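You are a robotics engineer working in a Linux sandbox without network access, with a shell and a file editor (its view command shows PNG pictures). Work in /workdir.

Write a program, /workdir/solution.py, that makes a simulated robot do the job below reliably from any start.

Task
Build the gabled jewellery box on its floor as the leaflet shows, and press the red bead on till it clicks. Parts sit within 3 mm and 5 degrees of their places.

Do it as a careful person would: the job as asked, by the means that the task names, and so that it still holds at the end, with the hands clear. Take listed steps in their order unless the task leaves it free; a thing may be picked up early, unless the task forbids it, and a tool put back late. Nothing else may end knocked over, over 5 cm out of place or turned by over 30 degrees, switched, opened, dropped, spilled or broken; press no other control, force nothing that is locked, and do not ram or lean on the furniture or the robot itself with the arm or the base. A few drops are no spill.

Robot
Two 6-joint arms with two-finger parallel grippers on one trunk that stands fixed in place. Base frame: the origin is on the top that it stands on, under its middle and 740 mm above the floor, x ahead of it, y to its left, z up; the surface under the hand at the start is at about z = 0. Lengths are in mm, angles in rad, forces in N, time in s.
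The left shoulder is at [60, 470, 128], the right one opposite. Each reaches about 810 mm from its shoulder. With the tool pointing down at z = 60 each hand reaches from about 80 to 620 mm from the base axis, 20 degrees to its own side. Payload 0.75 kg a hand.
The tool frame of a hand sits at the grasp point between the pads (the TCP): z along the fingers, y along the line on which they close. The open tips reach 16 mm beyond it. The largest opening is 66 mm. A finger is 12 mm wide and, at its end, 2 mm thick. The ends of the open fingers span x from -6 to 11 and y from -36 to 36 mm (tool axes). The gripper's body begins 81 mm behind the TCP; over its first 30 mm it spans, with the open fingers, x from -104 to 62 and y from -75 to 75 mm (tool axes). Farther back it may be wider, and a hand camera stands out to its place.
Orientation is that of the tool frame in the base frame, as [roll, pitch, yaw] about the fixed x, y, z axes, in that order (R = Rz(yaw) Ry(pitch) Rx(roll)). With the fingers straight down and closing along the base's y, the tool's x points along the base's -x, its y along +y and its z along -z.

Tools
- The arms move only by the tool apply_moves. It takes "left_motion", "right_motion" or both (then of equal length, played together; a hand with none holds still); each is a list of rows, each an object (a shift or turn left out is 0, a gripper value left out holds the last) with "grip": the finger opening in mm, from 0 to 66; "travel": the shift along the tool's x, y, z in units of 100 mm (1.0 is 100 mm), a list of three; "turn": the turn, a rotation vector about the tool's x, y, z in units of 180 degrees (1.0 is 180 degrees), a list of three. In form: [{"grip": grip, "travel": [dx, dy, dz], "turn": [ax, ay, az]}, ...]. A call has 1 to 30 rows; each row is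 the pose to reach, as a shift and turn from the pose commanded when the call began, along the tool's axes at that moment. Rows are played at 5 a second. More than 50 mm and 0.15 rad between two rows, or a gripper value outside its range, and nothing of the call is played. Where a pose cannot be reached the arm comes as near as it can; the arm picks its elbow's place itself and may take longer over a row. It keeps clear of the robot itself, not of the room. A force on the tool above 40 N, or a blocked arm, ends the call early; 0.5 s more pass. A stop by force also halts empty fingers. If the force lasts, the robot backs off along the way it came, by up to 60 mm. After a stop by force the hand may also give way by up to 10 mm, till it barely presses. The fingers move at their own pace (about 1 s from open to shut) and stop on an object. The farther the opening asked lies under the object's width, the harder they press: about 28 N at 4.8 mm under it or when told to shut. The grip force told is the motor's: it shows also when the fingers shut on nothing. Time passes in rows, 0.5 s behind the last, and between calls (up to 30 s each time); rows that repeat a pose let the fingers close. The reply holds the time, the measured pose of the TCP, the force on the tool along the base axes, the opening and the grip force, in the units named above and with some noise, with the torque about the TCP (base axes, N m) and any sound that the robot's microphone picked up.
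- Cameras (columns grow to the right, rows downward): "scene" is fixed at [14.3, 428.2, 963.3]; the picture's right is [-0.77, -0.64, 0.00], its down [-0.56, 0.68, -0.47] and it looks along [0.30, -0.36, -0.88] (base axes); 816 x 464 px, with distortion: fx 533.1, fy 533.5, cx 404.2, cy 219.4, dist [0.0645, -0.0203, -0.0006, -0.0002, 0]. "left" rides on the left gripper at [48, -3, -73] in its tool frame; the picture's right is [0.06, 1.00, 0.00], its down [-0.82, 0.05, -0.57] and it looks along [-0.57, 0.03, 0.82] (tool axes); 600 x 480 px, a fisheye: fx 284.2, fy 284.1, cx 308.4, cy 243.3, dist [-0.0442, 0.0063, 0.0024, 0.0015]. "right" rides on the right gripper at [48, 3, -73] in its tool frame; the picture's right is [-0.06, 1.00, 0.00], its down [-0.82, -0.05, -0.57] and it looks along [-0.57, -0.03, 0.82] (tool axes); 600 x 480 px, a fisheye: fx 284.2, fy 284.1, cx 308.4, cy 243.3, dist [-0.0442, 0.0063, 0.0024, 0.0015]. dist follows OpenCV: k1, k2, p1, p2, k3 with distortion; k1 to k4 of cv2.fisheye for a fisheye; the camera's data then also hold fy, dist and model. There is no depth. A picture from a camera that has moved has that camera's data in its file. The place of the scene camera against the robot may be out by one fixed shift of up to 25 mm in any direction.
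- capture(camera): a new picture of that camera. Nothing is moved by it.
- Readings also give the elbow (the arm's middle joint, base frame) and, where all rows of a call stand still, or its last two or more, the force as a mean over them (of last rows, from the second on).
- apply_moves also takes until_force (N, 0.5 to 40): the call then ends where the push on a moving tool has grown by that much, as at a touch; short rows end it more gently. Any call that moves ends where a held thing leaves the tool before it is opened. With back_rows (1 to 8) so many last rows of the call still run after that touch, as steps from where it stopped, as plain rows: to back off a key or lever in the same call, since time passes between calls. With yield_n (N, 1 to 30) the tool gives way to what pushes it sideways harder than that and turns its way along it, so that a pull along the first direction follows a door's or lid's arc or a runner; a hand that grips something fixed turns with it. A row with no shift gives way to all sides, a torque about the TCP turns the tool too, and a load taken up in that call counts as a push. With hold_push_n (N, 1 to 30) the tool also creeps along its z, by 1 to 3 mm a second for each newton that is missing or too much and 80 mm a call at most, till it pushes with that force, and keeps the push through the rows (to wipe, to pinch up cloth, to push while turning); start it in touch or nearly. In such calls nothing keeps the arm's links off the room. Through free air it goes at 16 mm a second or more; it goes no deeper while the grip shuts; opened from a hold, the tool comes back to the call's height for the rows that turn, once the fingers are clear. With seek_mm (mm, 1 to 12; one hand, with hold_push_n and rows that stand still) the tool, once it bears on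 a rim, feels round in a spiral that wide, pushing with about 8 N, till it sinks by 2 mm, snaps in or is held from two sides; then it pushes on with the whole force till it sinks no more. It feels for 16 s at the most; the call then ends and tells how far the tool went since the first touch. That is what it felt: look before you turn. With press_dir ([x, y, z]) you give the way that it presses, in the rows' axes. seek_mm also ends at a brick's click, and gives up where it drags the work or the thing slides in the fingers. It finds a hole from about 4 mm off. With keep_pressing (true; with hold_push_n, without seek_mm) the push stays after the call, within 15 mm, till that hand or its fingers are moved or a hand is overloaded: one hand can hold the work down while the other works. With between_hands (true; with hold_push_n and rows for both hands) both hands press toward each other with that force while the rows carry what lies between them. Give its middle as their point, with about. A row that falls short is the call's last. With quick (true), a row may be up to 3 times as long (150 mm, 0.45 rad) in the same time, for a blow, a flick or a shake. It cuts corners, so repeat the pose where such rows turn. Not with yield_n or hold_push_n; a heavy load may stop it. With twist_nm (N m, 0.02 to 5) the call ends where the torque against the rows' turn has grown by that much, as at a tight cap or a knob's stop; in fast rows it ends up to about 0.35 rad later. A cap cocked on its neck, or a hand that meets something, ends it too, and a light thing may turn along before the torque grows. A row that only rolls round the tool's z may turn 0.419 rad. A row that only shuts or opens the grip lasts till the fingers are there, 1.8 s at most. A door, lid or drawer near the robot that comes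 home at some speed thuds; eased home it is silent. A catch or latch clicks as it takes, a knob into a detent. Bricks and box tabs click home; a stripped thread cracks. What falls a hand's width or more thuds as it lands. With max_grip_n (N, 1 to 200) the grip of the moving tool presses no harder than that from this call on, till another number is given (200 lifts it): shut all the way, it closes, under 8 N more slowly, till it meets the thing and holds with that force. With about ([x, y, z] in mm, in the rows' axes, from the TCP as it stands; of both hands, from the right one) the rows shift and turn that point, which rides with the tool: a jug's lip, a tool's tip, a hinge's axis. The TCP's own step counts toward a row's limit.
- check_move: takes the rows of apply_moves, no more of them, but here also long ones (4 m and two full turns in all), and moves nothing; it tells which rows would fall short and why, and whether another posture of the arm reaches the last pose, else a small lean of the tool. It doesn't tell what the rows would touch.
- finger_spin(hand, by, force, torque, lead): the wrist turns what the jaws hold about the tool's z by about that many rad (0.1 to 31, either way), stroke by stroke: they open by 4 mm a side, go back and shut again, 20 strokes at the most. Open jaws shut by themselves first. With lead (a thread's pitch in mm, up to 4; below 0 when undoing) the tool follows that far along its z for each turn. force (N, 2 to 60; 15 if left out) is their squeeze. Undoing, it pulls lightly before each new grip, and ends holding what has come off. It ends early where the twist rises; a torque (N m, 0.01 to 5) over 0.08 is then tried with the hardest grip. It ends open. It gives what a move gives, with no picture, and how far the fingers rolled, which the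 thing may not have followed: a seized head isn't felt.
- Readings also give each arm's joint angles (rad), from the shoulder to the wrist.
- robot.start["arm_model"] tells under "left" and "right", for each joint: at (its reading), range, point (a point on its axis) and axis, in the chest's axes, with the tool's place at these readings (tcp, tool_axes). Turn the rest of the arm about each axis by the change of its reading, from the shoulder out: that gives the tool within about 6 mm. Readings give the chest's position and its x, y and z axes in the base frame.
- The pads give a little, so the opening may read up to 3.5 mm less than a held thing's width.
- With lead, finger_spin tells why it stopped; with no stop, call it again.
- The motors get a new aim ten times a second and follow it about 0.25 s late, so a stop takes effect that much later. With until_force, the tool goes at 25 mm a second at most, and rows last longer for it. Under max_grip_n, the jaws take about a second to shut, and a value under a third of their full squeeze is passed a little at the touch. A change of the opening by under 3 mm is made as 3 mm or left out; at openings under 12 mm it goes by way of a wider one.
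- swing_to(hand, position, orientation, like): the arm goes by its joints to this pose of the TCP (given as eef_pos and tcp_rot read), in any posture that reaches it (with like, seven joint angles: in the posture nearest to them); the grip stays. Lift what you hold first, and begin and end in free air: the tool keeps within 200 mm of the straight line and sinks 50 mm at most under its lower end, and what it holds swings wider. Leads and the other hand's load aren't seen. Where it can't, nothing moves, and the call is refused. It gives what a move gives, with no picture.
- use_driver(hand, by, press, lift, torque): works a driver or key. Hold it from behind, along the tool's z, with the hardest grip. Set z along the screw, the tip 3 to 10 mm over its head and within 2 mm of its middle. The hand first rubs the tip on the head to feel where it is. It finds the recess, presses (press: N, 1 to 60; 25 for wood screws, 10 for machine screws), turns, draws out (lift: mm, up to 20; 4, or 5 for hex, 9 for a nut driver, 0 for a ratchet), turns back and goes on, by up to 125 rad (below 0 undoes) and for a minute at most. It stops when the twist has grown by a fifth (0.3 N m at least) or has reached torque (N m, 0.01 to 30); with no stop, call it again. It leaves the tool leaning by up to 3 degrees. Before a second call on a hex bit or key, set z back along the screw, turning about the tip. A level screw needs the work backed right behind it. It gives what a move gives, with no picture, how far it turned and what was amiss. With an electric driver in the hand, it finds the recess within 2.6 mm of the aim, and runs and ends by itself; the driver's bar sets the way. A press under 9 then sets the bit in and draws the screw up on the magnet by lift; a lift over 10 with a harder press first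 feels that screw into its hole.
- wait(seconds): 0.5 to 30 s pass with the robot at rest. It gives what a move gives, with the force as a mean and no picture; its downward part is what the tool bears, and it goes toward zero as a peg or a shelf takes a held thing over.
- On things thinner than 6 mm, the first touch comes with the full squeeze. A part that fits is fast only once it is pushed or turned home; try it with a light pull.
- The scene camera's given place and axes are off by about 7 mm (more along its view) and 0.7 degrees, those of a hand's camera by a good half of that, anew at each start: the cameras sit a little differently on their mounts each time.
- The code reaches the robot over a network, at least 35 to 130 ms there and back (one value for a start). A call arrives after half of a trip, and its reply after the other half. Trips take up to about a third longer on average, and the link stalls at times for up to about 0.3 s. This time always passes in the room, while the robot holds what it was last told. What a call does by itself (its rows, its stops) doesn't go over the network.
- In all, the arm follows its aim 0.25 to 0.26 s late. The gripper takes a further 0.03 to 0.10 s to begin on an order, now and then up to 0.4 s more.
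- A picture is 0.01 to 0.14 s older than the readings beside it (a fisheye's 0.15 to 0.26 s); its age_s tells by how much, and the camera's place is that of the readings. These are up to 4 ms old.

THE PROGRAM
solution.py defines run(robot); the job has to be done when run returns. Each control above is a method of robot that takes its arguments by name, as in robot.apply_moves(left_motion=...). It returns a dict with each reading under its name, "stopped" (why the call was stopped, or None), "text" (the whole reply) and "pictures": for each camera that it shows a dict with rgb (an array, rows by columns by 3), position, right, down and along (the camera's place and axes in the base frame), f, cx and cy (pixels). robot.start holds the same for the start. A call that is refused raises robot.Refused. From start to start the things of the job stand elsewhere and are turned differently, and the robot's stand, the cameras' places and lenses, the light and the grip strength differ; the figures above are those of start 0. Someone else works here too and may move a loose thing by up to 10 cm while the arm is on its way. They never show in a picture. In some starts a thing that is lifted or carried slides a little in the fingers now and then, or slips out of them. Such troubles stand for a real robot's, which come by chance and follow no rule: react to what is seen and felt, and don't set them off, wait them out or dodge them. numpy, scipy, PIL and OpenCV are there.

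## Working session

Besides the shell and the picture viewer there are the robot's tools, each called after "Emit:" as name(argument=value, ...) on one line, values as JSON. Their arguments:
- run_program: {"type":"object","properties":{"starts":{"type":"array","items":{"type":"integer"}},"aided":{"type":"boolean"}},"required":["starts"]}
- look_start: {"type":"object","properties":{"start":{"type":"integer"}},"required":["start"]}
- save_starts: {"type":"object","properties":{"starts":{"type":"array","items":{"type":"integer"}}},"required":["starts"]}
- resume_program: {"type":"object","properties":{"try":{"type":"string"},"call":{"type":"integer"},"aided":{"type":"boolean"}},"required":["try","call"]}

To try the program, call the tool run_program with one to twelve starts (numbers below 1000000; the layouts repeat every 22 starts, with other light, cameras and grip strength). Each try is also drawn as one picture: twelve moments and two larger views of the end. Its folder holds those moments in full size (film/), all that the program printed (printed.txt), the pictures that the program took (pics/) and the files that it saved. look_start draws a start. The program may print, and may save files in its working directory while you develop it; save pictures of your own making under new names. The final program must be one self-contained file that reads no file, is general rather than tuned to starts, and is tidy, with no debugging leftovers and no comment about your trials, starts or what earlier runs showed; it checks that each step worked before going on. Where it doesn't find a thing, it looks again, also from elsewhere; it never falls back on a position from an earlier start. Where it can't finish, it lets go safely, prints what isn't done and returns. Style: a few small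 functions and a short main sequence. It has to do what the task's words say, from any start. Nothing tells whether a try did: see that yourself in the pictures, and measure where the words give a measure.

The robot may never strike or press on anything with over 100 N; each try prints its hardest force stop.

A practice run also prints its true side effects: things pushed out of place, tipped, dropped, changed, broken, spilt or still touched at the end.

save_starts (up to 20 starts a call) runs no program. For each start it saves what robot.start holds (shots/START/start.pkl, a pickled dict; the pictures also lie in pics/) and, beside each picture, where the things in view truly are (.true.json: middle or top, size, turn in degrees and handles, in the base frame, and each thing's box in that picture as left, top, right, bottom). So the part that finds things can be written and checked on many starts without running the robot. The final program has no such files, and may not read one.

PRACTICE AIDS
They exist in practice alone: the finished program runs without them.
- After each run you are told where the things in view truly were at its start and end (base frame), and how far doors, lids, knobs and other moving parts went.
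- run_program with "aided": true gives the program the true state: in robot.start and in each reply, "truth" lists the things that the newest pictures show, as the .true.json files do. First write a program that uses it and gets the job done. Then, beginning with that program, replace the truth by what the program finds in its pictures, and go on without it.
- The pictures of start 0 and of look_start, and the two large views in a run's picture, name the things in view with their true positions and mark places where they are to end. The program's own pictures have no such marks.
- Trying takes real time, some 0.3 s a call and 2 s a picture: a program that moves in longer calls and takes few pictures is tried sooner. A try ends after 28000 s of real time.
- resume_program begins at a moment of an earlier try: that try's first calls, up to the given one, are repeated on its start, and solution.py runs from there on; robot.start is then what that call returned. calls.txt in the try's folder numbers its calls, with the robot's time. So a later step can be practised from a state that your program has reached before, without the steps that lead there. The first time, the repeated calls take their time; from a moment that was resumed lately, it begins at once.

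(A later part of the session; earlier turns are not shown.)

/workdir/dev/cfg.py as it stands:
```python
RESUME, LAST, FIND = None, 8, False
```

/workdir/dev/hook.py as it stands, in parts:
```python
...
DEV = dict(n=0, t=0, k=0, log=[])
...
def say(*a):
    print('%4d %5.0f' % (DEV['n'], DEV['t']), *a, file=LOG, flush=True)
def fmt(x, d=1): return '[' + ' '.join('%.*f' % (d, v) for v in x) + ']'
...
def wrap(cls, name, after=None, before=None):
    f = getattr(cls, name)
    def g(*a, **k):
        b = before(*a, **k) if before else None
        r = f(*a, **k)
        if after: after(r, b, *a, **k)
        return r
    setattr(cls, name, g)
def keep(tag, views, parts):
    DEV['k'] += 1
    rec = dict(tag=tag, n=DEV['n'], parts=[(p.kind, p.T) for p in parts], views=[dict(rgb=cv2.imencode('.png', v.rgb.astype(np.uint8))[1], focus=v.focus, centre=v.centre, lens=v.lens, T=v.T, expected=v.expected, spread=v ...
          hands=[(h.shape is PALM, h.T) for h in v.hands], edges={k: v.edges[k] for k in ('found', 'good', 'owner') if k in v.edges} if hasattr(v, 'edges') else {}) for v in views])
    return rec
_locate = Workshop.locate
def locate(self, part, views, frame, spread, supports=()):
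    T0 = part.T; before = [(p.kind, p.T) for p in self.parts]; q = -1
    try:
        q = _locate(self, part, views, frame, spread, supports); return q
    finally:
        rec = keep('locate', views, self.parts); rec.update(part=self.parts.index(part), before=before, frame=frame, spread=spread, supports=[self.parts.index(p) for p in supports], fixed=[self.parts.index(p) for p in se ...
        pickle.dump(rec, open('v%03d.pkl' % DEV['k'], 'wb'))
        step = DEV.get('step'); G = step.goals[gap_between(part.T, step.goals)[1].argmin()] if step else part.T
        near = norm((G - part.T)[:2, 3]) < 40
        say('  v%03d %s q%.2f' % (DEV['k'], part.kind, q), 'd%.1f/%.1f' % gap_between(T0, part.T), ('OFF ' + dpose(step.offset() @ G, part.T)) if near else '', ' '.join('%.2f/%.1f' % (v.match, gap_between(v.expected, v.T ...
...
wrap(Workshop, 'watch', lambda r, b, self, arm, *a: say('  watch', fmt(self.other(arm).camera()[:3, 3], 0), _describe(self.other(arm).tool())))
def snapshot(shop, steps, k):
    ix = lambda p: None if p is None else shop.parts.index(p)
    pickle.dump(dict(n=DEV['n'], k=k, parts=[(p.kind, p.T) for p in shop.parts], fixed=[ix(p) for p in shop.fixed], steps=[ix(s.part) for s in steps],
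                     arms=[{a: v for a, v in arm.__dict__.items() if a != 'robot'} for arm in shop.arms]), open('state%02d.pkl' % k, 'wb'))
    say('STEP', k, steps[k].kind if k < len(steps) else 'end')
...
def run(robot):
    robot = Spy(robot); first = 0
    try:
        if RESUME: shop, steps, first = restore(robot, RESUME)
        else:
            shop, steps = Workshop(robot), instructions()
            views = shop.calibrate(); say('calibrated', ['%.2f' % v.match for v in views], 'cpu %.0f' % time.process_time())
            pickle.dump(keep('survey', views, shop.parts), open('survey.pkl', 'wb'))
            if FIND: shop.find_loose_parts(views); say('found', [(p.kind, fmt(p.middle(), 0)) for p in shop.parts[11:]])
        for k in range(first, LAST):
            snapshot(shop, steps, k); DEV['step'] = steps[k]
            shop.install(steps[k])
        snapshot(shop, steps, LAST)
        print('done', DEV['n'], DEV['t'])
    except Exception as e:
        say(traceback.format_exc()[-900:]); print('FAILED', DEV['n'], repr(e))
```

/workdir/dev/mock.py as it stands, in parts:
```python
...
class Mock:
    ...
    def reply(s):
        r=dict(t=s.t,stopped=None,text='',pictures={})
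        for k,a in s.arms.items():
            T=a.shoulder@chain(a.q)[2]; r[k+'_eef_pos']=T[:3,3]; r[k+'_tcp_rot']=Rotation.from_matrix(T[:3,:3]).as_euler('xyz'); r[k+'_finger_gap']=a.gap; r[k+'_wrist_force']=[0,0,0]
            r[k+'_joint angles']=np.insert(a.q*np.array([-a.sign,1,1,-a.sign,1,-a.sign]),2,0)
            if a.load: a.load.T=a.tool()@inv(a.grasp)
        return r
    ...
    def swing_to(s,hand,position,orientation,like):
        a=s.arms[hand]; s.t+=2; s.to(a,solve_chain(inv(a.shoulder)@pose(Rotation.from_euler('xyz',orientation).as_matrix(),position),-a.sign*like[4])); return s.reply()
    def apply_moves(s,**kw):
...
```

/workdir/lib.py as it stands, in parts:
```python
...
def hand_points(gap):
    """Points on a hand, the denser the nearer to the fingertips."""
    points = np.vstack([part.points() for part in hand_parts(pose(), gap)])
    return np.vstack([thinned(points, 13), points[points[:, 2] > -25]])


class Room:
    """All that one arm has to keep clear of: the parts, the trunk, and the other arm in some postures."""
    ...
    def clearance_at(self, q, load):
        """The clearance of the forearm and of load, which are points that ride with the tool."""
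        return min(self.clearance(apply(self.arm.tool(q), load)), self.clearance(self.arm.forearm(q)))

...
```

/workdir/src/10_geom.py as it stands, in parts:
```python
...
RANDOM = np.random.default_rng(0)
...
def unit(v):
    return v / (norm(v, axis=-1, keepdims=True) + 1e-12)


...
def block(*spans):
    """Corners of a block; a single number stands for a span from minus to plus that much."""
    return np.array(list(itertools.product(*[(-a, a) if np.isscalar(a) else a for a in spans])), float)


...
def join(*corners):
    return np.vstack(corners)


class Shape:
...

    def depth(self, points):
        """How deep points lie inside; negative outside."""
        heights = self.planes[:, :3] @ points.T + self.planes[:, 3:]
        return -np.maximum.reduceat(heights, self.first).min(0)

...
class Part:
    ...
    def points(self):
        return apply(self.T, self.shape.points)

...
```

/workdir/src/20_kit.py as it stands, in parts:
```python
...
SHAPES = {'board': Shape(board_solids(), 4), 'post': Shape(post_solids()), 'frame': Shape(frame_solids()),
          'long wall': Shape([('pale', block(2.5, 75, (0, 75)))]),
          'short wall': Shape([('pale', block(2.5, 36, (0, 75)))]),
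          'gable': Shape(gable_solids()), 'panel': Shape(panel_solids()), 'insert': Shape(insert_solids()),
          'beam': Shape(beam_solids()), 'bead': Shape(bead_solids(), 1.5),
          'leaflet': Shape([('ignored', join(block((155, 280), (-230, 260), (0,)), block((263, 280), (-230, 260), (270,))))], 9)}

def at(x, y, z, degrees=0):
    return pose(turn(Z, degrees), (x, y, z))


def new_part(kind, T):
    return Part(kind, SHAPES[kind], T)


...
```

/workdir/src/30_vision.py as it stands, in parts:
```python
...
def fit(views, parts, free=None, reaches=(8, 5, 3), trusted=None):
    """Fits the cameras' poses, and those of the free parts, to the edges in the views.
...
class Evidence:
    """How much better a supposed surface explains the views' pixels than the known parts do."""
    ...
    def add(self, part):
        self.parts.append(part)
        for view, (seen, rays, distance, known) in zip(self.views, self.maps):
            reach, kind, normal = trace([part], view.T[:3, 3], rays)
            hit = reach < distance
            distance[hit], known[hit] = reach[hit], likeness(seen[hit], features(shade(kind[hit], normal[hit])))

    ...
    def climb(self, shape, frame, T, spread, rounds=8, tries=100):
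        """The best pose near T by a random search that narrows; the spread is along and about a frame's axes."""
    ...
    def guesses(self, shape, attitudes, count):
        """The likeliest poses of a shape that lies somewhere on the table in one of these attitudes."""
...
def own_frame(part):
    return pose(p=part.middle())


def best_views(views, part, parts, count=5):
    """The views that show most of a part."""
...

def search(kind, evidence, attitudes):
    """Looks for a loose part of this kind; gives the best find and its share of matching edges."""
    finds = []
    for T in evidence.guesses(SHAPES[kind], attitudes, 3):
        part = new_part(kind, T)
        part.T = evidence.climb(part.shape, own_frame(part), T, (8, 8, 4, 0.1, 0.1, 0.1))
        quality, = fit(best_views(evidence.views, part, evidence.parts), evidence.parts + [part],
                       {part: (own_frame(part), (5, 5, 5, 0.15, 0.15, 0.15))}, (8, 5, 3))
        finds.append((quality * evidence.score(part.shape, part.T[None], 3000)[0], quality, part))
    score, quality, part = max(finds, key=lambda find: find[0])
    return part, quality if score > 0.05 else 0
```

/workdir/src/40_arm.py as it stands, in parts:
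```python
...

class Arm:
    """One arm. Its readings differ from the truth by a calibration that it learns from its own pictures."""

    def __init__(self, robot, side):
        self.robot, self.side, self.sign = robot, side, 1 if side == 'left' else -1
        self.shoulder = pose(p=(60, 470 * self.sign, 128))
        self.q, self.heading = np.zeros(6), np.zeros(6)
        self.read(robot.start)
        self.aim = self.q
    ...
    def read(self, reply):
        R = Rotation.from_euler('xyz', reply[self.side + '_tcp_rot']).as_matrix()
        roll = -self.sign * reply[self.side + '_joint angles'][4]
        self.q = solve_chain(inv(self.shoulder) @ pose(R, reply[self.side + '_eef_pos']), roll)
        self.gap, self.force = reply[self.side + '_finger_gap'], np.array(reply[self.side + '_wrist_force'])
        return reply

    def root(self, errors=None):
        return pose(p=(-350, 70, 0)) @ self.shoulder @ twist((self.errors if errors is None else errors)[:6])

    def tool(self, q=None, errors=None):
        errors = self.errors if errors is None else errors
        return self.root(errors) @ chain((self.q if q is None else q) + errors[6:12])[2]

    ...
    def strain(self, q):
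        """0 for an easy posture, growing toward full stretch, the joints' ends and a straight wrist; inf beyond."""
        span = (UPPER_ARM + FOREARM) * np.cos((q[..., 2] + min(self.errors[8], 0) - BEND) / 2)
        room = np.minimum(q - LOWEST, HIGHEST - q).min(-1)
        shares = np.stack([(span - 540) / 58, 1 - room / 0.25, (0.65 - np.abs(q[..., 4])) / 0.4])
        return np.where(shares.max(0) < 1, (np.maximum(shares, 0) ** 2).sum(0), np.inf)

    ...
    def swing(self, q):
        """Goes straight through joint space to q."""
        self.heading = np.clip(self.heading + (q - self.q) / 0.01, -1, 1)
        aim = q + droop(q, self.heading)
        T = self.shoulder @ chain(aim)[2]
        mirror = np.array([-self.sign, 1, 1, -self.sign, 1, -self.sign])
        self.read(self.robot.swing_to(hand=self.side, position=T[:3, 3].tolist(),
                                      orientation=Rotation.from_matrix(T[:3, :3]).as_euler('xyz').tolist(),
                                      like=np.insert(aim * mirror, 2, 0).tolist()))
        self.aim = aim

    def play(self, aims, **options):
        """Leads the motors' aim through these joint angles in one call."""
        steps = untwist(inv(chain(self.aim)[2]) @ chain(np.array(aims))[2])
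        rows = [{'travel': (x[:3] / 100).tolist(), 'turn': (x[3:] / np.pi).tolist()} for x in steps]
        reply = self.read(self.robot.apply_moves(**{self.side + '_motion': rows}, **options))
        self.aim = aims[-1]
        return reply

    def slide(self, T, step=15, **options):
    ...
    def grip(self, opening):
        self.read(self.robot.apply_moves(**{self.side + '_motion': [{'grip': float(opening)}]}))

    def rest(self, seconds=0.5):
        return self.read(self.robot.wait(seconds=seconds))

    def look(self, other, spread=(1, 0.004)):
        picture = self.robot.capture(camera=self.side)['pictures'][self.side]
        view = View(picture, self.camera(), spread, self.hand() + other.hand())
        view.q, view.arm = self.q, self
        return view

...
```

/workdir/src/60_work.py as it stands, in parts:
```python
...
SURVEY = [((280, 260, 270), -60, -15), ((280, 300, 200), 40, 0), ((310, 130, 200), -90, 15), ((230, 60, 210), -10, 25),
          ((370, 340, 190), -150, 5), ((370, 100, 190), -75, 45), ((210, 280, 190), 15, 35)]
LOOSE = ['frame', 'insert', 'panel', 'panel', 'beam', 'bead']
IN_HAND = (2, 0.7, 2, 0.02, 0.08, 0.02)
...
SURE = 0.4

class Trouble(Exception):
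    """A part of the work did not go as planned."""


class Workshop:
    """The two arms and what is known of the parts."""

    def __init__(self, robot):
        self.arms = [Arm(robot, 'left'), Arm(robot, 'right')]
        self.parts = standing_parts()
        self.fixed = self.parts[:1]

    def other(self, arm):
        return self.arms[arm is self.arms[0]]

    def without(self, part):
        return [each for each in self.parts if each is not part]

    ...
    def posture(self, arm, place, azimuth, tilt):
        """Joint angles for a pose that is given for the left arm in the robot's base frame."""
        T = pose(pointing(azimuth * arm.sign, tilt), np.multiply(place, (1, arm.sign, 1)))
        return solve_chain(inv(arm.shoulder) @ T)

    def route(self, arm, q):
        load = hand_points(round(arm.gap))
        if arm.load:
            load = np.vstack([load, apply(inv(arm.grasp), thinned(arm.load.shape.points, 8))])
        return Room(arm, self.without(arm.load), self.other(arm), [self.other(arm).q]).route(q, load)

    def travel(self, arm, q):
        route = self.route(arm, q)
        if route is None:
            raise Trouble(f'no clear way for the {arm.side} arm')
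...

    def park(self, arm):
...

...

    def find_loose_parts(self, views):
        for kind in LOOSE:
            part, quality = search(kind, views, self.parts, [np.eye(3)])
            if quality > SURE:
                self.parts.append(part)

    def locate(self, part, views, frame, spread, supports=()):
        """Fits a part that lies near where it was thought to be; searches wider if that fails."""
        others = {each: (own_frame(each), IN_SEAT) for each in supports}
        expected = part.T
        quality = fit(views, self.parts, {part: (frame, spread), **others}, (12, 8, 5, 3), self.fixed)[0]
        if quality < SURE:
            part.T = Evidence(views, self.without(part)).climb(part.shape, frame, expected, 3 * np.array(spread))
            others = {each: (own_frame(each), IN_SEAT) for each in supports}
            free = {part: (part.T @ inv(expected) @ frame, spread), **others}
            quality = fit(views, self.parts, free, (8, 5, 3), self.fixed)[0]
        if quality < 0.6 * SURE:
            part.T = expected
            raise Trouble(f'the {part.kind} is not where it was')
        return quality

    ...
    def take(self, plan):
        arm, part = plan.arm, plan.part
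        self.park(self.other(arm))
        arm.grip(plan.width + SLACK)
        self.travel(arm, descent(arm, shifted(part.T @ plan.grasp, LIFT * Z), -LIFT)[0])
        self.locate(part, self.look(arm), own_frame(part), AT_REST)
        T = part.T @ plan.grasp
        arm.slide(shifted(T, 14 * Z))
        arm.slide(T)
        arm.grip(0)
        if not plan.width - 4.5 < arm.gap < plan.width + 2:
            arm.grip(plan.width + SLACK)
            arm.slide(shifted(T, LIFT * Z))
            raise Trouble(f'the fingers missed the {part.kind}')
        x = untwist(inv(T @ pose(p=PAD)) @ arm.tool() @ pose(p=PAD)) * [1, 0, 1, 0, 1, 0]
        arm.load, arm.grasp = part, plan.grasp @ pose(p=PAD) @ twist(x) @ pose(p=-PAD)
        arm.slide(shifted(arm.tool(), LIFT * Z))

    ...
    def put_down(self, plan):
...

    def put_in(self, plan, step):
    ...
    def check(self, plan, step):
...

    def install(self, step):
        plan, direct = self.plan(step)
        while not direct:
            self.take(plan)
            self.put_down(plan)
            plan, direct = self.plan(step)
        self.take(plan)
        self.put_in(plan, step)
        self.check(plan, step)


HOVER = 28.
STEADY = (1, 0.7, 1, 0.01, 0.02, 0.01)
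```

```bash
cd /workdir && python3 - <<'E'
s=open('src/30_vision.py').read()
i=s.index("def search(")
s=s[:i]+'''def search(kind, evidence):
    """Looks for a loose part of this kind; gives the best find and its share of matching edges."""
    def refined(T):
        part = new_part(kind, T)
        quality, = fit(best_views(evidence.views, part, evidence.parts), evidence.parts + [part],
                       {part: (own_frame(part), (5, 5, 5, 0.15, 0.15, 0.15))}, (8, 5, 3))
        return quality * evidence.score(part.shape, part.T[None], 3000)[0], quality, part

    shape = SHAPES[kind]
    finds = [refined(evidence.climb(shape, own_frame(new_part(kind, T)), T, (8, 8, 4, 0.1, 0.1, 0.1)))
             for T in evidence.guesses(shape, shape.attitudes(), 3)]
    finds.append(refined(max(finds, key=lambda find: find[0])[2].T @ at(0, 0, 0, 180)))
    score, quality, part = max(finds, key=lambda find: find[0])
    return part, quality if score > 0.05 else 0
'''
open('src/30_vision.py','w').write(s)
s=open('src/10_geom.py').read()
s=s.replace('''    def depth(self, points):''','''    def attitudes(self):
        """Turns that leave the shape lying steadily on a level top."""
        hull, middle, found = ConvexHull(self.corners).equations, self.points.mean(0), []
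        for plane in hull:
            height = -(plane[:3] @ middle + plane[3])
            foot = middle + height * plane[:3] + 0.2 * height * unit(np.cross(plane[:3], block(1, 1.1, 1.2)))
            if (foot @ hull[:, :3].T + hull[:, 3]).max() < 0.3 and all(down @ plane[:3] < 0.9 for down in found):
                found.append(plane[:3])
        return [Rotation.align_vectors([-Z], [down])[0].as_matrix() for down in found]

    def depth(self, points):''')
open('src/10_geom.py','w').write(s)

s=open('src/40_arm.py').read()
s=s.replace('''class Arm:''','''class Trouble(Exception):
    """A part of the work did not go as planned."""


class Arm:''')
s=s.replace('''    def root(self''','''    def moved(self, reply, aim):
        """Takes note of a motion's reply; a call that is cut short leaves the aim where the tool is."""
        self.read(reply)
        self.aim = aim
        if reply['stopped'] or 'out of reach' in reply['text']:
            self.aim, self.heading = self.q, np.zeros(6)
            raise Trouble(reply['stopped'] or f'the {self.side} arm fell short')
        return reply

    def root(self''',1)
s=s.replace('''        self.read(self.robot.swing_to(hand=self.side, position=T[:3, 3].tolist(),
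                                      orientation=Rotation.from_matrix(T[:3, :3]).as_euler('xyz').tolist(),
                                      like=np.insert(aim * mirror, 2, 0).tolist()))
        self.aim = aim
''','''        self.moved(self.robot.swing_to(hand=self.side, position=T[:3, 3].tolist(),
                                       orientation=Rotation.from_matrix(T[:3, :3]).as_euler('xyz').tolist(),
                                       like=np.insert(aim * mirror, 2, 0).tolist()), aim)
''')
s=s.replace('''        reply = self.read(self.robot.apply_moves(**{self.side + '_motion': rows}, **options))
        self.aim = aims[-1]
        return reply
''','''        return self.moved(self.robot.apply_moves(**{self.side + '_motion': rows}, **options), aims[-1])
''')
open('src/40_arm.py','w').write(s)

s=open('src/60_work.py').read()
s=s.replace('''class Trouble(Exception):
    """A part of the work did not go as planned."""


''','')
s=s.replace("LOOSE = ['frame', 'insert', 'panel', 'panel', 'beam', 'bead']","COUNTS = {'frame': 1, 'insert': 1, 'panel': 2, 'long wall': 2, 'short wall': 2, 'gable': 2, 'beam': 1, 'post': 4, 'bead': 1}")
s=s.replace("self.fixed = self.parts[:1]","self.fixed = self.parts[:2]")
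i,j=s.index("    def find_loose_parts"),s.index("    def locate(")
s=s[:i]+'''    def survey(self):
        """Views of the whole table from both hands, from somewhat other places each time."""
        views = []
        for arm in self.arms:
            self.park(self.other(arm))
            arm.grip(66)
            for place, azimuth, tilt in SURVEY:
                q = self.posture(arm, place + RANDOM.uniform(-25, 25, 3) + 30 * Z, azimuth + RANDOM.uniform(-15, 15), tilt)
                if arm.strain(q) < np.inf and self.room(arm).clearance_at(q, hand_points(66)) > 25 and self.route(arm, q):
                    self.travel(arm, q)
                    views += self.look(arm)
            self.park(arm)
        fit(views, self.parts, reaches=(5, 3), trusted=self.fixed)
        return views

    def missing(self):
        return [kind for kind, count in COUNTS.items() for _ in range(count - sum(p.kind == kind for p in self.parts))]

    def find_missing(self, views):
        evidence = Evidence(views, self.parts)
        for kind in self.missing():
            part, quality = search(kind, evidence)
            if quality > SURE:
                self.parts.append(part)
                evidence.add(part)

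'''+s[j:]
s=s.replace('''    def route(self, arm, q):''','''    def room(self, arm):
        return Room(arm, self.without(arm.load), self.other(arm), [self.other(arm).q])

    def route(self, arm, q):''').replace("return Room(arm, self.without(arm.load), self.other(arm), [self.other(arm).q]).route(q, load)","return self.room(arm).route(q, load)")
s=s.replace('''            part.T = expected
            raise Trouble(f'the {part.kind} is not where it was')''','''            part.T = expected
            raise Lost(part)''')
s=s.replace('''class Workshop:''','''class Lost(Trouble):
    def __init__(self, part):
        super().__init__(f'the {part.kind} is not where it was')
        self.part = part


class Workshop:''')
s=s.replace("raise Trouble(f'the fingers missed the {part.kind}')","raise Lost(part)")
i,j=s.index("    def install("),s.index("HOVER = 28")
s=s[:i]+'''    def recover(self, trouble):
        """Forgets a part that has gone astray, and looks for it anew."""
        lost = [trouble.part] if isinstance(trouble, Lost) else []
        for arm in self.arms:
            arm.rest()
            if arm.load and arm.gap < 1.5:
                lost, arm.load = [arm.load], None
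            elif arm.load:
                raise trouble
        self.parts = [part for part in self.parts if part not in lost]
        if self.missing():
            self.find_missing(self.survey())

    def install(self, step):
        for attempt in range(5):
            try:
                plan, direct = self.plan(step)
                self.take(plan)
                if not direct:
                    self.put_down(plan)
                    continue
                self.put_in(plan, step)
                return self.check(plan, step)
            except Trouble as trouble:
                self.recover(trouble)
        raise Trouble(f'the {step.kind} is not in')


'''+s[j:]
open('src/60_work.py','w').write(s)
s=open('dev/hook.py').read()
s=s.replace("""            if FIND: shop.find_loose_parts(views); say('found', [(p.kind, fmt(p.middle(), 0)) for p in shop.parts[11:]])""","            shop.find_missing(views)")
s=s.replace("def snapshot(","""def _found(r, b, self, views):
    pickle.dump(keep('survey', views, self.parts), open('survey%03d.pkl' % DEV['k'], 'wb'))
    say('found', DEV['k'], ' '.join('%s%s%s' % (p.kind, fmt(p.middle(), 0), fmt(p.T[:3, 2])) for p in self.parts[b:]), 'missing', self.missing(), 'cpu %.0f' % time.process_time())
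wrap(Workshop, 'find_missing', _found, lambda self, views: len(self.parts))
wrap(Workshop, 'recover', None, lambda self, t: (say('TROUBLE', repr(t)[:200], fmt(self.arms[0].tool()[:3, 3], 0), fmt(self.arms[1].tool()[:3, 3], 0)), print(DEV['n'], DEV['step'].kind, repr(t)[:70])))
def snapshot(""")
s=s.replace("""            pickle.dump(keep('survey', views, shop.parts), open('survey.pkl', 'wb'))\n""","")
open('dev/hook.py','w').write(s)
E
echo "RESUME, LAST = None, 9" > dev/cfg.py; ./build.sh dev/cfg.py dev/hook.py; cd dev; python3 -c "
from draw import *
for k in COUNTS: print(k,[ (R.T@-Z).round(2).tolist() for R in SHAPES[k].attitudes()])"
```

```text
frame [[0.0, 0.0, -1.0], [0.0, 0.0, 1.0]]
insert [[0.0, 0.0, -1.0], [0.0, -1.0, -0.0], [1.0, 0.0, -0.0], [0.0, 1.0, -0.0], [-1.0, 0.0, -0.0], [-0.61, 0.0, 0.79], [0.61, 0.0, 0.79]]
panel [[0.0, 0.0, -1.0], [0.58, 0.0, 0.81], [-0.51, 0.0, 0.86]]
long wall [[1.0, 0.0, -0.0], [-1.0, 0.0, -0.0]]
short wall [[1.0, 0.0, -0.0], [-1.0, 0.0, -0.0]]
gable [[1.0, 0.0, -0.0], [-1.0, 0.0, -0.0]]
beam [[0.0, 0.0, -1.0], [1.0, 0.0, -0.0], [-1.0, 0.0, -0.0], [0.0, 0.0, 1.0]]
post [[0.0, -1.0, -0.0], [-1.0, 0.0, -0.0], [0.0, 1.0, -0.0], [1.0, 0.0, -0.0]]
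bead [[0.98, -0.2, -0.0], [0.2, -0.98, -0.0], [0.83, 0.56, -0.0], [-0.56, -0.83, 0.0], [-0.83, 0.56, 0.0], [0.2, 0.98, -0.0], [-0.98, -0.2, 0.0], [0.0, -0.01, -1.0], [0.0, 0.0, 1.0]]
```

```bash
cd /workdir && python3 - <<'E'
s=open('src/10_geom.py').read()
i,j=s.index("    def attitudes("),s.index("    def depth(")
s=s[:i]+s[j:]
open('src/10_geom.py','w').write(s)
s=open('src/20_kit.py').read()
s=s.replace('''

def at(x, y, z''','''UNDERSIDES = {'post': [X, -X, Y, -Y], 'long wall': [X], 'short wall': [X], 'gable': [X], 'insert': [-Z, X, Y],
              'frame': [-Z, Z], 'panel': [-Z, (0.58, 0, 0.81), (-0.51, 0, 0.86)], 'beam': [-Z, X, Z], 'bead': [-Z, X]}


def attitudes(kind):
    """Turns that leave a part lying steadily on a level top."""
    return [Rotation.align_vectors([-Z], [down])[0].as_matrix() for down in UNDERSIDES[kind]]


def at(x, y, z''',1)
open('src/20_kit.py','w').write(s)
s=open('src/30_vision.py').read()
s=s.replace("shape.attitudes()","attitudes(kind)")
open('src/30_vision.py','w').write(s)
E
./build.sh dev/cfg.py dev/hook.py; export OMP_NUM_THREADS=1; time timeout 550 python3 dev/mock.py 4 5; grep -v "slide\|grip" /tmp/mock/log.txt | cut -c1-200 | tail -22
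```

```text
done 215 152.89999999999978
 151   111 STEP 3 post
 151   111 TAKE post left [95 382 23] az90 t20 -> [-41 80 28] az-90 t20 cost 0.00 cpu 132
 157   118   v020 post q0.86 d0.2/0.1  0.89/0.1
 164   126   watch [34 -134 156] az110 t55
 167   126   v021 post q0.94 d0.3/0.1 OFF [0.0 0.2 38.3][-0.0 -0.0 0.0] 0.90/0.1 0.93/0.1
 167   126     come_down
 171   128   v022 post q0.96 d0.1/0.0 OFF [0.6 0.4 16.0][0.0 0.0 0.1] 0.92/0.1 0.92/0.1
 175   129   v023 post q0.96 d0.0/0.0 OFF [-0.0 -0.0 13.5][0.0 0.0 0.1] 0.92/0.1 0.92/0.1
 176   130     shift l [0.0 0.0 -9.0] miss [-0.1 0.1 -0.0][-0.0 0.0 0.0] F [0 0 0]
 179   130   v024 post q0.96 d0.0/0.0 OFF [-0.1 0.1 4.5][0.0 -0.0 0.1] 0.94/0.1 0.92/0.1
 185   132   v025 post q0.93 d0.2/0.0 OFF [0.0 -0.1 -2.2][0.0 -0.0 0.1] 0.91/0.1 0.91/0.1
 185   132 STEP 4 long wall
 185   132 TAKE long wall right [-75 -205 12] az90 t35 -> [41 0 28] az90 t35 cost 0.00 cpu 149
 190   137   v026 long wall q0.89 d0.1/0.0  0.89/0.1
 198   146   watch [-102 118 198] az-40 t55
 201   147   v027 long wall q0.86 d0.1/0.0 OFF [-0.1 0.0 104.0][-0.0 0.0 0.0] 0.87/0.0 0.91/0.2
 201   147     come_down
 205   148   v028 long wall q0.85 d0.1/0.0 OFF [0.0 0.0 82.0][0.0 -0.0 -0.0] 0.85/0.0 0.91/0.2
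 206   149     shift r [-0.0 -0.0 -11.5] miss [-0.1 -0.1 0.0][-0.0 0.0 -0.0] F [0 0 0]
 209   149   v029 long wall q0.85 d0.0/0.0 OFF [-0.1 -0.0 70.5][0.0 -0.0 -0.0] 0.86/0.0 0.89/0.2
 215   153   v030 long wall q0.96 d0.1/0.1 OFF [-0.0 0.0 -1.9][0.1 -0.1 -0.0] 0.91/0.1 0.90/0.2
 215   153 STEP 5 long wall
real	2m42.942s
user	2m29.114s
sys	0m13.614s
```

Emit:
run_program(starts=[0,4,7,13])

```text
start 0: the program ran to its end; ended at 159 s after 105 calls; force stops 0; side effects: jewel post is still touched; picture: runs/018_start0/film.png
truly, at the start (base frame, mm): grooved post middle [434.0, 312.0, 60.0], turned -90.0 degrees; grooved post middle [376.0, 312.0, 60.0], turned -90.0 degrees; grooved post middle [318.0, 312.0, 60.0], turned -90.0 degrees; grooved post middle [260.0, 312.0, 60.0], turned -90.0 degrees; long wall middle [264.0, -275.0, 50.0], turned -90.0 degrees; short wall middle [264.0, -422.0, 50.0], turned -90.0 degrees; long wall middle [206.0, -275.0, 50.0], turned -90.0 degrees; short wall middle [206.0, -422.0, 50.0], turned -90.0 degrees; ring insert middle [392.0, -269.0, 38.0], turned -17.0 degrees; eaves frame middle [412.0, 170.0, 24.0], turned -90.0 degrees; pointed gable middle [334.0, -422.0, 45.0], turned -90.0 degrees; pointed gable middle [409.0, -422.0, 45.0], turned -90.0 degrees; roof panel middle [303.0, 170.0, 25.0], turned -90.0 degrees; roof panel middle [182.0, 172.0, 25.0], turned 77.0 degrees; ridge beam middle [119.0, -194.0, 11.0], turned 105.0 degrees; ridge bead middle [204.0, 312.0, 20.0], turned -90.0 degrees
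truly, at the end (base frame, mm): grooved post middle [434.0, 312.0, 60.0], turned -90.0 degrees; grooved post middle [376.0, 312.0, 60.0], turned -90.0 degrees; grooved post middle [317.0, 314.0, 106.0], turned -89.0 degrees; grooved post middle [381.0, -150.0, 64.0], turned -91.0 degrees; long wall middle [264.0, -275.0, 50.0], turned -90.0 degrees; short wall middle [264.0, -422.0, 50.0], turned -90.0 degrees; long wall middle [206.0, -275.0, 50.0], turned -90.0 degrees; short wall middle [206.0, -422.0, 50.0], turned -90.0 degrees; ring insert middle [392.0, -269.0, 38.0], turned -17.0 degrees; eaves frame middle [412.0, 170.0, 24.0], turned -90.0 degrees; pointed gable middle [334.0, -422.0, 45.0], turned -90.0 degrees; pointed gable middle [409.0, -422.0, 45.0], turned -90.0 degrees; roof panel middle [303.0, 170.0, 25.0], turned -90.0 degrees; roof panel middle [182.0, 172.0, 25.0], turned 77.0 degrees; ridge beam middle [119.0, -194.0, 11.0], turned 105.0 degrees; beech block middle [234.0, -645.0, 14.0], turned -90.0 degrees
FAILED 104 Refused('it found no way there; nothing moved')

start 4: the program ran to its end; ended at 144 s after 93 calls; force stops 0; side effects: jewel post is still touched; picture: runs/018_start4/film.png
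truly, at the start (base frame, mm): grooved post middle [484.0, 312.0, 60.0], turned -90.0 degrees; grooved post middle [426.0, 312.0, 60.0], turned -90.0 degrees; grooved post middle [368.0, 312.0, 60.0], turned -90.0 degrees; grooved post middle [310.0, 312.0, 60.0], turned -90.0 degrees; long wall middle [314.0, -275.0, 50.0], turned -90.0 degrees; short wall middle [314.0, -422.0, 50.0], turned -90.0 degrees; long wall middle [256.0, -275.0, 50.0], turned -90.0 degrees; short wall middle [256.0, -422.0, 50.0], turned -90.0 degrees; ring insert middle [413.0, -262.0, 38.0], turned -177.0 degrees; eaves frame middle [462.0, 170.0, 24.0], turned -90.0 degrees; pointed gable middle [384.0, -422.0, 45.0], turned -90.0 degrees; pointed gable middle [459.0, -422.0, 45.0], turned -90.0 degrees; roof panel middle [353.0, 170.0, 25.0], turned -90.0 degrees; roof panel middle [192.0, 97.0, 20.0], turned 77.0 degrees; ridge beam middle [213.0, -130.0, 21.0], turned 173.0 degrees; ridge bead middle [310.0, 56.0, 20.0], turned -70.0 degrees
truly, at the end (base frame, mm): grooved post middle [484.0, 312.0, 60.0], turned -90.0 degrees; grooved post middle [426.0, 312.0, 60.0], turned -90.0 degrees; grooved post middle [430.0, -151.0, 64.0], turned -91.0 degrees; grooved post middle [309.0, 312.0, 106.0], turned -90.0 degrees; long wall middle [314.0, -275.0, 50.0], turned -90.0 degrees; short wall middle [314.0, -422.0, 50.0], turned -90.0 degrees; long wall middle [256.0, -275.0, 50.0], turned -90.0 degrees; short wall middle [256.0, -422.0, 50.0], turned -90.0 degrees; ring insert middle [413.0, -262.0, 38.0], turned -177.0 degrees; eaves frame middle [462.0, 170.0, 24.0], turned -90.0 degrees; pointed gable middle [384.0, -422.0, 45.0], turned -90.0 degrees; pointed gable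 middle [459.0, -422.0, 45.0], turned -90.0 degrees; roof panel middle [353.0, 170.0, 25.0], turned -90.0 degrees; roof panel middle [192.0, 97.0, 20.0], turned 77.0 degrees; ridge beam middle [213.0, -130.0, 21.0], turned 173.0 degrees; ridge bead middle [310.0, 56.0, 20.0], turned -70.0 degrees
FAILED 92 Refused('it found no way there; nothing moved')

start 7: the program ran to its end; ended at 105 s after 56 calls; force stops 0; side effects: jewel post is still touched; picture: runs/018_start7/film.png
truly, at the start (base frame, mm): grooved post middle [434.0, 312.0, 60.0], turned -90.0 degrees; grooved post middle [376.0, 312.0, 60.0], turned -90.0 degrees; grooved post middle [318.0, 312.0, 60.0], turned -90.0 degrees; grooved post middle [260.0, 312.0, 60.0], turned -90.0 degrees; long wall middle [264.0, -275.0, 50.0], turned -90.0 degrees; short wall middle [264.0, -422.0, 50.0], turned -90.0 degrees; long wall middle [206.0, -275.0, 50.0], turned -90.0 degrees; short wall middle [206.0, -422.0, 50.0], turned -90.0 degrees; ring insert middle [403.0, -268.0, 38.0], turned 115.0 degrees; eaves frame middle [412.0, 170.0, 24.0], turned -90.0 degrees; pointed gable middle [334.0, -422.0, 45.0], turned -90.0 degrees; pointed gable middle [409.0, -422.0, 45.0], turned -90.0 degrees; roof panel middle [303.0, 170.0, 25.0], turned -90.0 degrees; roof panel middle [167.0, 200.0, 24.0], turned 179.0 degrees; ridge beam middle [138.0, -7.0, 18.0], turned 124.0 degrees; ridge bead middle [102.0, 268.0, 8.0], turned -147.0 degrees
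truly, at the end (base frame, mm): grooved post middle [434.0, 312.0, 60.0], turned -90.0 degrees; grooved post middle [376.0, 312.0, 60.0], turned -90.0 degrees; grooved post middle [318.0, 312.0, 60.0], turned -90.0 degrees; grooved post middle [255.0, 312.0, 175.0], turned -91.0 degrees; long wall middle [264.0, -275.0, 50.0], turned -90.0 degrees; short wall middle [264.0, -422.0, 50.0], turned -90.0 degrees; long wall middle [206.0, -275.0, 50.0], turned -90.0 degrees; short wall middle [206.0, -422.0, 50.0], turned -90.0 degrees; ring insert middle [403.0, -268.0, 38.0], turned 115.0 degrees; eaves frame middle [412.0, 170.0, 24.0], turned -90.0 degrees; pointed gable middle [334.0, -422.0, 45.0], turned -90.0 degrees; pointed gable middle [409.0, -422.0, 45.0], turned -90.0 degrees; roof panel middle [303.0, 170.0, 25.0], turned -90.0 degrees; roof panel middle [167.0, 200.0, 24.0], turned 179.0 degrees; ridge beam middle [138.0, -7.0, 18.0], turned 124.0 degrees; ridge bead middle [102.0, 268.0, 8.0], turned -147.0 degrees
FAILED 55 Refused('it found no way there; nothing moved')

start 13: the program ran to its end; ended at 285 s after 266 calls; force stops 0; side effects: jewel post is still touched; picture: runs/018_start13/film.png
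truly, at the start (base frame, mm): grooved post middle [434.0, 312.0, 60.0], turned -90.0 degrees; grooved post middle [376.0, 312.0, 60.0], turned -90.0 degrees; grooved post middle [318.0, 312.0, 60.0], turned -90.0 degrees; grooved post middle [260.0, 312.0, 60.0], turned -90.0 degrees; long wall middle [264.0, -275.0, 50.0], turned -90.0 degrees; short wall middle [264.0, -422.0, 50.0], turned -90.0 degrees; long wall middle [206.0, -275.0, 50.0], turned -90.0 degrees; short wall middle [206.0, -422.0, 50.0], turned -90.0 degrees; ring insert middle [416.0, -275.0, 38.0], turned -90.0 degrees; eaves frame middle [412.0, 170.0, 24.0], turned -90.0 degrees; pointed gable middle [334.0, -422.0, 45.0], turned -90.0 degrees; pointed gable middle [409.0, -422.0, 45.0], turned -90.0 degrees; roof panel middle [303.0, 170.0, 25.0], turned -90.0 degrees; roof panel middle [215.0, 170.0, 25.0], turned -90.0 degrees; ridge beam middle [140.0, -35.0, 11.0], turned 76.0 degrees; ridge bead middle [112.0, 123.0, 8.0], turned -144.0 degrees
truly, at the end (base frame, mm): grooved post middle [434.0, 312.0, 60.0], turned -90.0 degrees; grooved post middle [376.0, 313.0, 142.0], turned -90.0 degrees; grooved post middle [297.0, -150.0, 64.0], turned 178.0 degrees; grooved post middle [379.0, -150.0, 64.0], turned -91.0 degrees; long wall middle [264.0, -275.0, 50.0], turned -90.0 degrees; short wall middle [264.0, -422.0, 50.0], turned -90.0 degrees; long wall middle [206.0, -275.0, 50.0], turned -90.0 degrees; short wall middle [206.0, -422.0, 50.0], turned -90.0 degrees; ring insert middle [416.0, -275.0, 38.0], turned -90.0 degrees; eaves frame middle [412.0, 170.0, 24.0], turned -90.0 degrees; pointed gable middle [334.0, -422.0, 45.0], turned -90.0 degrees; pointed gable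 middle [409.0, -422.0, 45.0], turned -90.0 degrees; roof panel middle [303.0, 170.0, 25.0], turned -90.0 degrees; roof panel middle [215.0, 170.0, 25.0], turned -90.0 degrees; ridge beam middle [140.0, -35.0, 11.0], turned 76.0 degrees; ridge bead middle [112.0, 123.0, 8.0], turned -144.0 degrees
FAILED 265 Refused('it found no way there; nothing moved')
```

```bash
cd /workdir; grep -v "grip\|slide" runs/018_start0/log.txt | cut -c1-150 | head -75
```

```text
  46    68 calibrated ['0.58', '0.64', '0.68', '0.73', '0.54', '0.75', '0.62', '0.77', '0.81', '0.72', '0.82', '0.81', '0.65', '0.80'] cpu 11
  46    68 found 1 frame[73 240 24][-0.0 -0.0 1.0] insert[53 -199 38][-0.0 -0.0 1.0] panel[-36 240 25][-0.0 0.0 1.0] panel[-157 243 25][-0.0 -0.0 1.0]
  46    68 STEP 0 post
  46    68 TAKE post left [-79 382 23] az-90 t65 -> [41 -80 28] az-90 t65 cost 0.11 cpu 72
  50   103   v002 post q0.72 d2.4/1.9  0.70/0.2
  58   116   watch [-146 -112 129] az11 t55
  61   117   v003 post q0.61 d2.4/0.8 OFF [-0.6 0.2 40.3][0.4 -0.7 0.5] 0.62/0.4 0.78/0.5
  61   117     come_down
  65   120   v004 post q0.68 d0.4/0.6 OFF [1.5 2.3 12.3][-0.1 -0.1 0.3] 0.69/0.4 0.78/0.4
  69   124   v005 post q0.60 d0.2/0.1 OFF [0.9 0.3 14.7][-0.1 -0.1 0.4] 0.64/0.5 0.77/0.4
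  73   127   v006 post q0.63 d0.2/0.2 OFF [-0.1 -1.2 13.8][-0.4 0.2 0.7] 0.67/0.4 0.75/0.4
  77   130   v007 post q0.65 d0.3/0.2 OFF [-0.5 1.2 13.3][-0.2 -0.2 0.9] 0.69/0.4 0.77/0.4
  81   133   v008 post q0.61 d0.3/0.2 OFF [0.3 -0.3 14.6][-0.2 -0.3 0.9] 0.63/0.5 0.78/0.4
  82   135     shift l [-0.3 0.3 -10.1] miss [0.4 0.8 0.8][-0.1 -0.1 0.0] F [1 -2 2]
  85   136   v009 post q0.61 d0.1/0.2 OFF [0.4 0.8 4.9][-0.2 -0.3 1.2] 0.63/0.5 0.79/0.6
  91   141   v010 post q0.82 d0.3/1.2 OFF [1.4 0.2 0.2][-0.2 -0.3 0.2] 0.77/0.3 0.80/0.6
  91   141 STEP 1 post
  91   141 TAKE post left [-21 382 23] az0 t50 -> [-41 -80 28] az-90 t50 cost 0.03 cpu 76
 100   154   v011 post q0.87 d1.3/0.1  0.83/0.2
 104   158 REFUSED swing_to it found no way there; nothing moved
 104   158 ^^
  File "solution.py", line 802, in swing
    self.moved(self.robot.swing_to(hand=self.side, position=T[:3, 3].tolist(),
               ~~~~~~~~~~~~~~~~~~~^^^^^^^^^^^^^^^^^^^^^^^^^^^^^^^^^^^^^^^^^^^^
                                   orientation=Rotation.from_matrix(T[:3, :3]).as_euler('xyz').tolist(),
                                   ^^^^^^^^^^^^^^^^^^^^^^^^^^^^^^^^^^^^^^^^^^^^^^^^^^^^^^^^^^^^^^^^^^^^^
                                   like=np.insert(aim * mirror, 2, 0).tolist()), aim)
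                                   ^^^^^^^^^^^^^^^^^^^^^^^^^^^^^^^^^^^^^^^^^^^^
  File "solution.py", line 1329, in call
    try: r = f(**kw)
             ~^^^^^^
           ~~~~~~~~~~~~^^
Refused: it found no way there; nothing moved
```

Emit:
resume_program(try="018_start7", call=55)

```text
start 7: the program ran to its end; ended at 112 s after 9 calls; force stops 0; side effects: jewel post is still touched; picture: runs/019_start7/film.png
truly, at the start (base frame, mm): grooved post middle [434.0, 312.0, 60.0], turned -90.0 degrees; grooved post middle [376.0, 312.0, 60.0], turned -90.0 degrees; grooved post middle [318.0, 312.0, 60.0], turned -90.0 degrees; grooved post middle [260.0, 312.0, 60.0], turned -90.0 degrees; long wall middle [264.0, -275.0, 50.0], turned -90.0 degrees; short wall middle [264.0, -422.0, 50.0], turned -90.0 degrees; long wall middle [206.0, -275.0, 50.0], turned -90.0 degrees; short wall middle [206.0, -422.0, 50.0], turned -90.0 degrees; ring insert middle [403.0, -268.0, 38.0], turned 115.0 degrees; eaves frame middle [412.0, 170.0, 24.0], turned -90.0 degrees; pointed gable middle [334.0, -422.0, 45.0], turned -90.0 degrees; pointed gable middle [409.0, -422.0, 45.0], turned -90.0 degrees; roof panel middle [303.0, 170.0, 25.0], turned -90.0 degrees; roof panel middle [167.0, 200.0, 24.0], turned 179.0 degrees; ridge beam middle [138.0, -7.0, 18.0], turned 124.0 degrees; ridge bead middle [102.0, 268.0, 8.0], turned -147.0 degrees
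truly, at the end (base frame, mm): grooved post middle [434.0, 312.0, 60.0], turned -90.0 degrees; grooved post middle [376.0, 312.0, 60.0], turned -90.0 degrees; grooved post middle [318.0, 312.0, 60.0], turned -90.0 degrees; grooved post middle [555.0, 298.0, 265.0], turned -35.0 degrees; long wall middle [264.0, -275.0, 50.0], turned -90.0 degrees; short wall middle [264.0, -422.0, 50.0], turned -90.0 degrees; long wall middle [206.0, -275.0, 50.0], turned -90.0 degrees; short wall middle [206.0, -422.0, 50.0], turned -90.0 degrees; ring insert middle [403.0, -268.0, 38.0], turned 115.0 degrees; eaves frame middle [412.0, 170.0, 24.0], turned -90.0 degrees; pointed gable middle [334.0, -422.0, 45.0], turned -90.0 degrees; pointed gable middle [409.0, -422.0, 45.0], turned -90.0 degrees; roof panel middle [303.0, 170.0, 25.0], turned -90.0 degrees; roof panel middle [167.0, 200.0, 24.0], turned 179.0 degrees; ridge beam middle [138.0, -7.0, 18.0], turned 124.0 degrees; ridge bead middle [102.0, 268.0, 8.0], turned -147.0 degrees
{'left': ['at', 'range', 'point', 'axis', 'slides', 'tcp', 'tool_axes'], 'right': ['at', 'range', 'point', 'axis', 'slides', 'tcp', 'tool_axes']}
[ 0.1  -0.64  2.58 -1.08  1.27  2.32] [array([ 0.1 , -0.89,  2.58, -1.08,  1.27,  2.32]), array([-0.95,  0.52,  1.07,  2.11, -0.66, -1.86]), array([-0.95,  0.77,  1.07,  2.11, -0.66, -1.86])]
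1 it found no way there; nothing moved
0.75 it found no way there; nothing moved
0.5 it found no way there; nothing moved
0.25 ok [-0.16 -0.35  2.21 -0.29  0.79  1.28] 108.5
0.5 ok [-0.43 -0.06  1.83  0.51  0.31  0.24] 111.5
0.75 it found no way there; nothing moved
1 it found no way there; nothing moved
```

```bash
cd /workdir && grep -v "grip\|slide" runs/018_start13/log.txt | cut -c1-130 | sed -n 4,75p | sed 's/post q/q/; s/^ *[0-9]* *[0-9]* *//'; grep -v "grip\|slide" runs/018_start4/log.txt | cut -c1-130 | sed -n 4,14p| sed 's/post q/q/; s/^ *[0-9]* *[0-9]* *//'
```

```text
TAKE post left [-79 382 23] az-90 t60 -> [41 -80 28] az-90 t60 cost 0.10 cpu 63
v002 q0.78 d0.5/0.3  0.69/0.2
watch [-128 -134 157] az21 t45
v003 q0.76 d0.5/1.0 OFF [-1.3 -0.9 38.4][0.2 -1.4 0.3] 0.78/0.6 0.81/0.7
come_down
v004 q0.71 d0.4/0.1 OFF [1.9 0.5 14.9][-0.5 0.2 0.4] 0.74/0.7 0.83/0.7
v005 q0.75 d0.3/0.2 OFF [0.4 -0.2 16.9][-0.7 0.1 0.2] 0.78/0.7 0.83/0.8
come_down
v006 q0.70 d0.4/0.1 OFF [0.2 0.3 14.0][0.2 0.1 -0.1] 0.74/0.5 0.82/0.8
shift l [-0.1 -0.3 -9.5] miss [0.1 0.7 1.3][-0.1 -0.1 -0.1] F [2 -1 2]
v007 q0.74 d0.3/0.2 OFF [-0.1 0.4 5.5][-0.0 0.1 0.1] 0.76/0.7 0.81/0.7
v008 q0.82 d0.9/2.0 OFF [0.5 0.1 0.3][-0.2 -0.2 2.0] 0.83/0.6 0.81/0.6
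STEP 1 post
TAKE post left [-21 382 23] az0 t45 -> [-41 -80 28] az-90 t45 cost 0.02 cpu 66
v009 q0.88 d0.5/1.0  0.85/0.3
watch [-224 -139 125] az20 t55
v010 q0.84 d1.6/1.5 OFF [-0.3 -3.1 38.7][-1.6 0.0 0.4] 0.77/0.7 0.85/0.7
come_down
v011 q0.84 d0.4/0.1 OFF [-0.7 2.5 15.4][0.2 0.2 0.2] 0.75/0.6 0.84/0.6
v012 q0.81 d0.3/0.1 OFF [-0.6 -1.1 12.7][0.3 0.0 0.3] 0.71/0.6 0.82/0.6
v013 q0.82 d2.1/0.2 OFF [0.8 0.9 12.8][0.2 -0.1 0.5] 0.74/0.9 0.84/0.6
v014 q0.80 d0.3/0.1 OFF [-0.3 -1.2 12.9][0.1 -0.1 0.3] 0.71/0.6 0.83/0.7
v015 q0.77 d0.3/0.2 OFF [1.1 0.1 12.1][-0.0 -0.0 0.6] 0.71/0.6 0.83/0.7
v016 q0.82 d0.4/0.1 OFF [0.7 1.3 14.4][-0.1 -0.2 0.4] 0.73/0.5 0.85/0.8
shift l [-0.7 -1.3 -9.9] miss [1.1 -1.2 4.7][-0.6 0.1 0.4] F [1 -1 8]
v017 q0.82 d1.4/0.8 OFF [0.7 -0.8 9.7][0.0 -0.0 0.9] 0.73/0.9 0.84/0.6
come_down
v018 q0.84 d0.9/0.5 OFF [-1.6 -1.9 16.0][-0.5 -0.3 -0.0] 0.71/0.6 0.84/0.8
v019 q0.82 d0.3/0.2 OFF [0.1 0.4 11.0][-0.3 -0.0 0.5] 0.74/0.6 0.86/0.7
shift l [-0.1 -0.3 -6.5] miss [0.2 -0.5 5.5][-0.5 -0.2 -0.1] F [2 -1 6]
v020 q0.83 d0.5/0.2 OFF [0.2 -0.4 9.9][-0.6 -0.1 0.5] 0.76/0.7 0.87/0.6
come_down
v021 q0.82 d0.8/0.5 OFF [2.8 0.4 14.2][-0.3 -0.5 0.4] 0.75/0.5 0.84/0.8
v022 q0.84 d0.2/0.1 OFF [1.0 0.2 14.9][-0.5 -0.4 0.4] 0.75/0.5 0.86/0.7
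come_down
v023 q0.79 d0.3/0.1 OFF [-0.5 -0.5 14.3][0.1 0.1 0.1] 0.72/0.4 0.86/0.7
v024 q0.81 d0.3/0.1 OFF [-0.3 -0.4 13.6][0.1 0.1 0.1] 0.74/0.7 0.84/0.8
shift l [0.3 0.4 -9.1] miss [-0.5 -1.1 5.3][-0.6 -0.1 0.0] F [3 -2 6]
v025 q0.81 d1.2/0.7 OFF [-0.2 -0.7 9.9][0.2 0.1 0.3] 0.74/0.9 0.87/0.6
come_down
v026 q0.81 d1.8/1.3 OFF [0.7 -2.9 12.6][-1.5 -0.6 0.3] 0.75/0.6 0.85/0.8
come_down
v027 q0.84 d0.4/0.1 OFF [-1.2 2.5 11.1][0.4 0.5 0.1] 0.75/0.6 0.86/0.8
v028 q0.84 d0.2/0.1 OFF [0.2 -1.7 17.7][-0.1 0.2 0.0] 0.76/0.5 0.84/0.8
v029 q0.83 d0.3/0.3 OFF [1.6 -1.1 15.2][-0.5 0.1 -0.0] 0.76/0.5 0.84/0.8
v030 q0.82 d0.2/0.1 OFF [-1.1 1.3 11.0][-0.2 -0.1 0.0] 0.73/0.4 0.84/0.7
v031 q0.80 d0.3/0.2 OFF [-0.2 1.5 10.7][0.0 0.3 0.2] 0.73/0.6 0.85/0.7
shift l [0.3 -1.5 -6.2] miss [0.1 0.2 3.3][-0.1 0.1 0.2] F [-2 3 1]
v032 q0.78 d0.2/0.2 OFF [0.0 0.3 7.6][0.1 0.5 0.4] 0.73/0.5 0.84/0.7
come_down
v033 q0.84 d0.1/0.1 OFF [-0.6 0.1 15.0][-0.1 -0.2 -0.0] 0.73/0.6 0.85/0.7
v034 q0.81 d0.4/0.1 OFF [-1.3 0.2 12.9][-0.4 -0.0 0.0] 0.72/0.6 0.84/0.8
v035 q0.83 d0.5/0.2 OFF [0.8 0.5 12.7][0.1 0.1 0.1] 0.75/0.6 0.85/0.7
v036 q0.82 d0.3/0.1 OFF [0.4 -0.9 15.3][-0.4 -0.0 0.2] 0.74/0.5 0.84/0.8
v037 q0.81 d0.2/0.1 OFF [0.0 0.7 12.2][-0.3 0.1 -0.1] 0.72/0.6 0.84/0.8
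shift l [-0.0 -0.6 -7.7] miss [-0.0 -0.2 5.1][-0.2 0.1 0.0] F [0 2 5]
v038 q0.81 d0.4/0.2 OFF [-0.0 -0.1 9.5][-0.4 0.2 0.1] 0.74/0.7 0.86/0.7
come_down
v039 q0.84 d1.4/0.8 OFF [-1.1 -2.7 14.7][-1.1 0.1 0.1] 0.72/0.6 0.86/0.7
come_down
v040 q0.85 d0.4/0.2 OFF [0.4 0.7 14.5][0.3 -0.0 0.0] 0.75/0.3 0.85/0.7
v041 q0.80 d0.3/0.2 OFF [-0.2 -1.2 15.0][-0.3 -0.1 0.0] 0.72/0.5 0.85/0.7
v042 q0.79 d0.2/0.1 OFF [0.7 -0.5 13.3][-0.3 0.0 0.0] 0.73/0.6 0.84/0.7
v043 q0.81 d0.5/0.1 OFF [0.4 -1.5 13.9][-0.7 0.1 -0.1] 0.74/0.6 0.84/0.7
v044 q0.82 d0.5/0.2 OFF [0.3 1.4 14.4][-0.4 -0.1 0.1] 0.74/0.7 0.85/0.7
shift l [-0.4 -1.4 -9.9] miss [-0.1 0.1 0.2][-0.0 0.2 -0.0] F [1 -2 3]
v045 q0.75 d0.2/0.1 OFF [-0.1 0.4 4.4][-0.3 0.0 0.1] 0.72/0.9 0.84/0.6
v046 q0.85 d0.1/0.8 OFF [-0.1 -0.1 0.3][0.1 0.1 -0.4] 0.77/0.5 0.86/0.5
STEP 2 post
TAKE post left [37 382 23] az-90 t50 -> [41 80 28] az-0 t50 cost 0.00 cpu 83
v047 q0.81 d0.3/1.1  0.76/0.3
REFUSED swing_to it found no way there; nothing moved
TAKE post left [-21 382 23] az-90 t75 -> [41 -80 28] az-90 t75 cost 0.31 cpu 70
v002 q0.64 d0.8/0.6  0.64/0.2
watch [-144 -107 126] az11 t55
v003 q0.61 d0.8/0.8 OFF [-1.6 -2.6 38.0][-0.3 -1.2 0.3] 0.61/0.2 0.80/0.6
come_down
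v004 q0.60 d0.5/0.3 OFF [1.1 2.1 14.5][-0.1 0.5 -0.0] 0.63/0.4 0.79/0.5
v005 q0.58 d0.6/0.2 OFF [0.2 -0.0 14.7][-0.4 0.5 0.2] 0.59/0.7 0.80/0.5
shift l [-0.1 0.1 -10.2] miss [0.0 -0.3 0.6][-0.0 0.0 -0.0] F [1 -0 2]
v006 q0.55 d0.3/0.2 OFF [0.1 -0.2 4.1][-0.5 0.5 0.4] 0.56/0.6 0.81/0.5
v007 q0.68 d0.5/0.8 OFF [0.5 -0.4 0.1][-0.2 -0.1 0.4] 0.62/0.6 0.81/0.4
STEP 1 post
```

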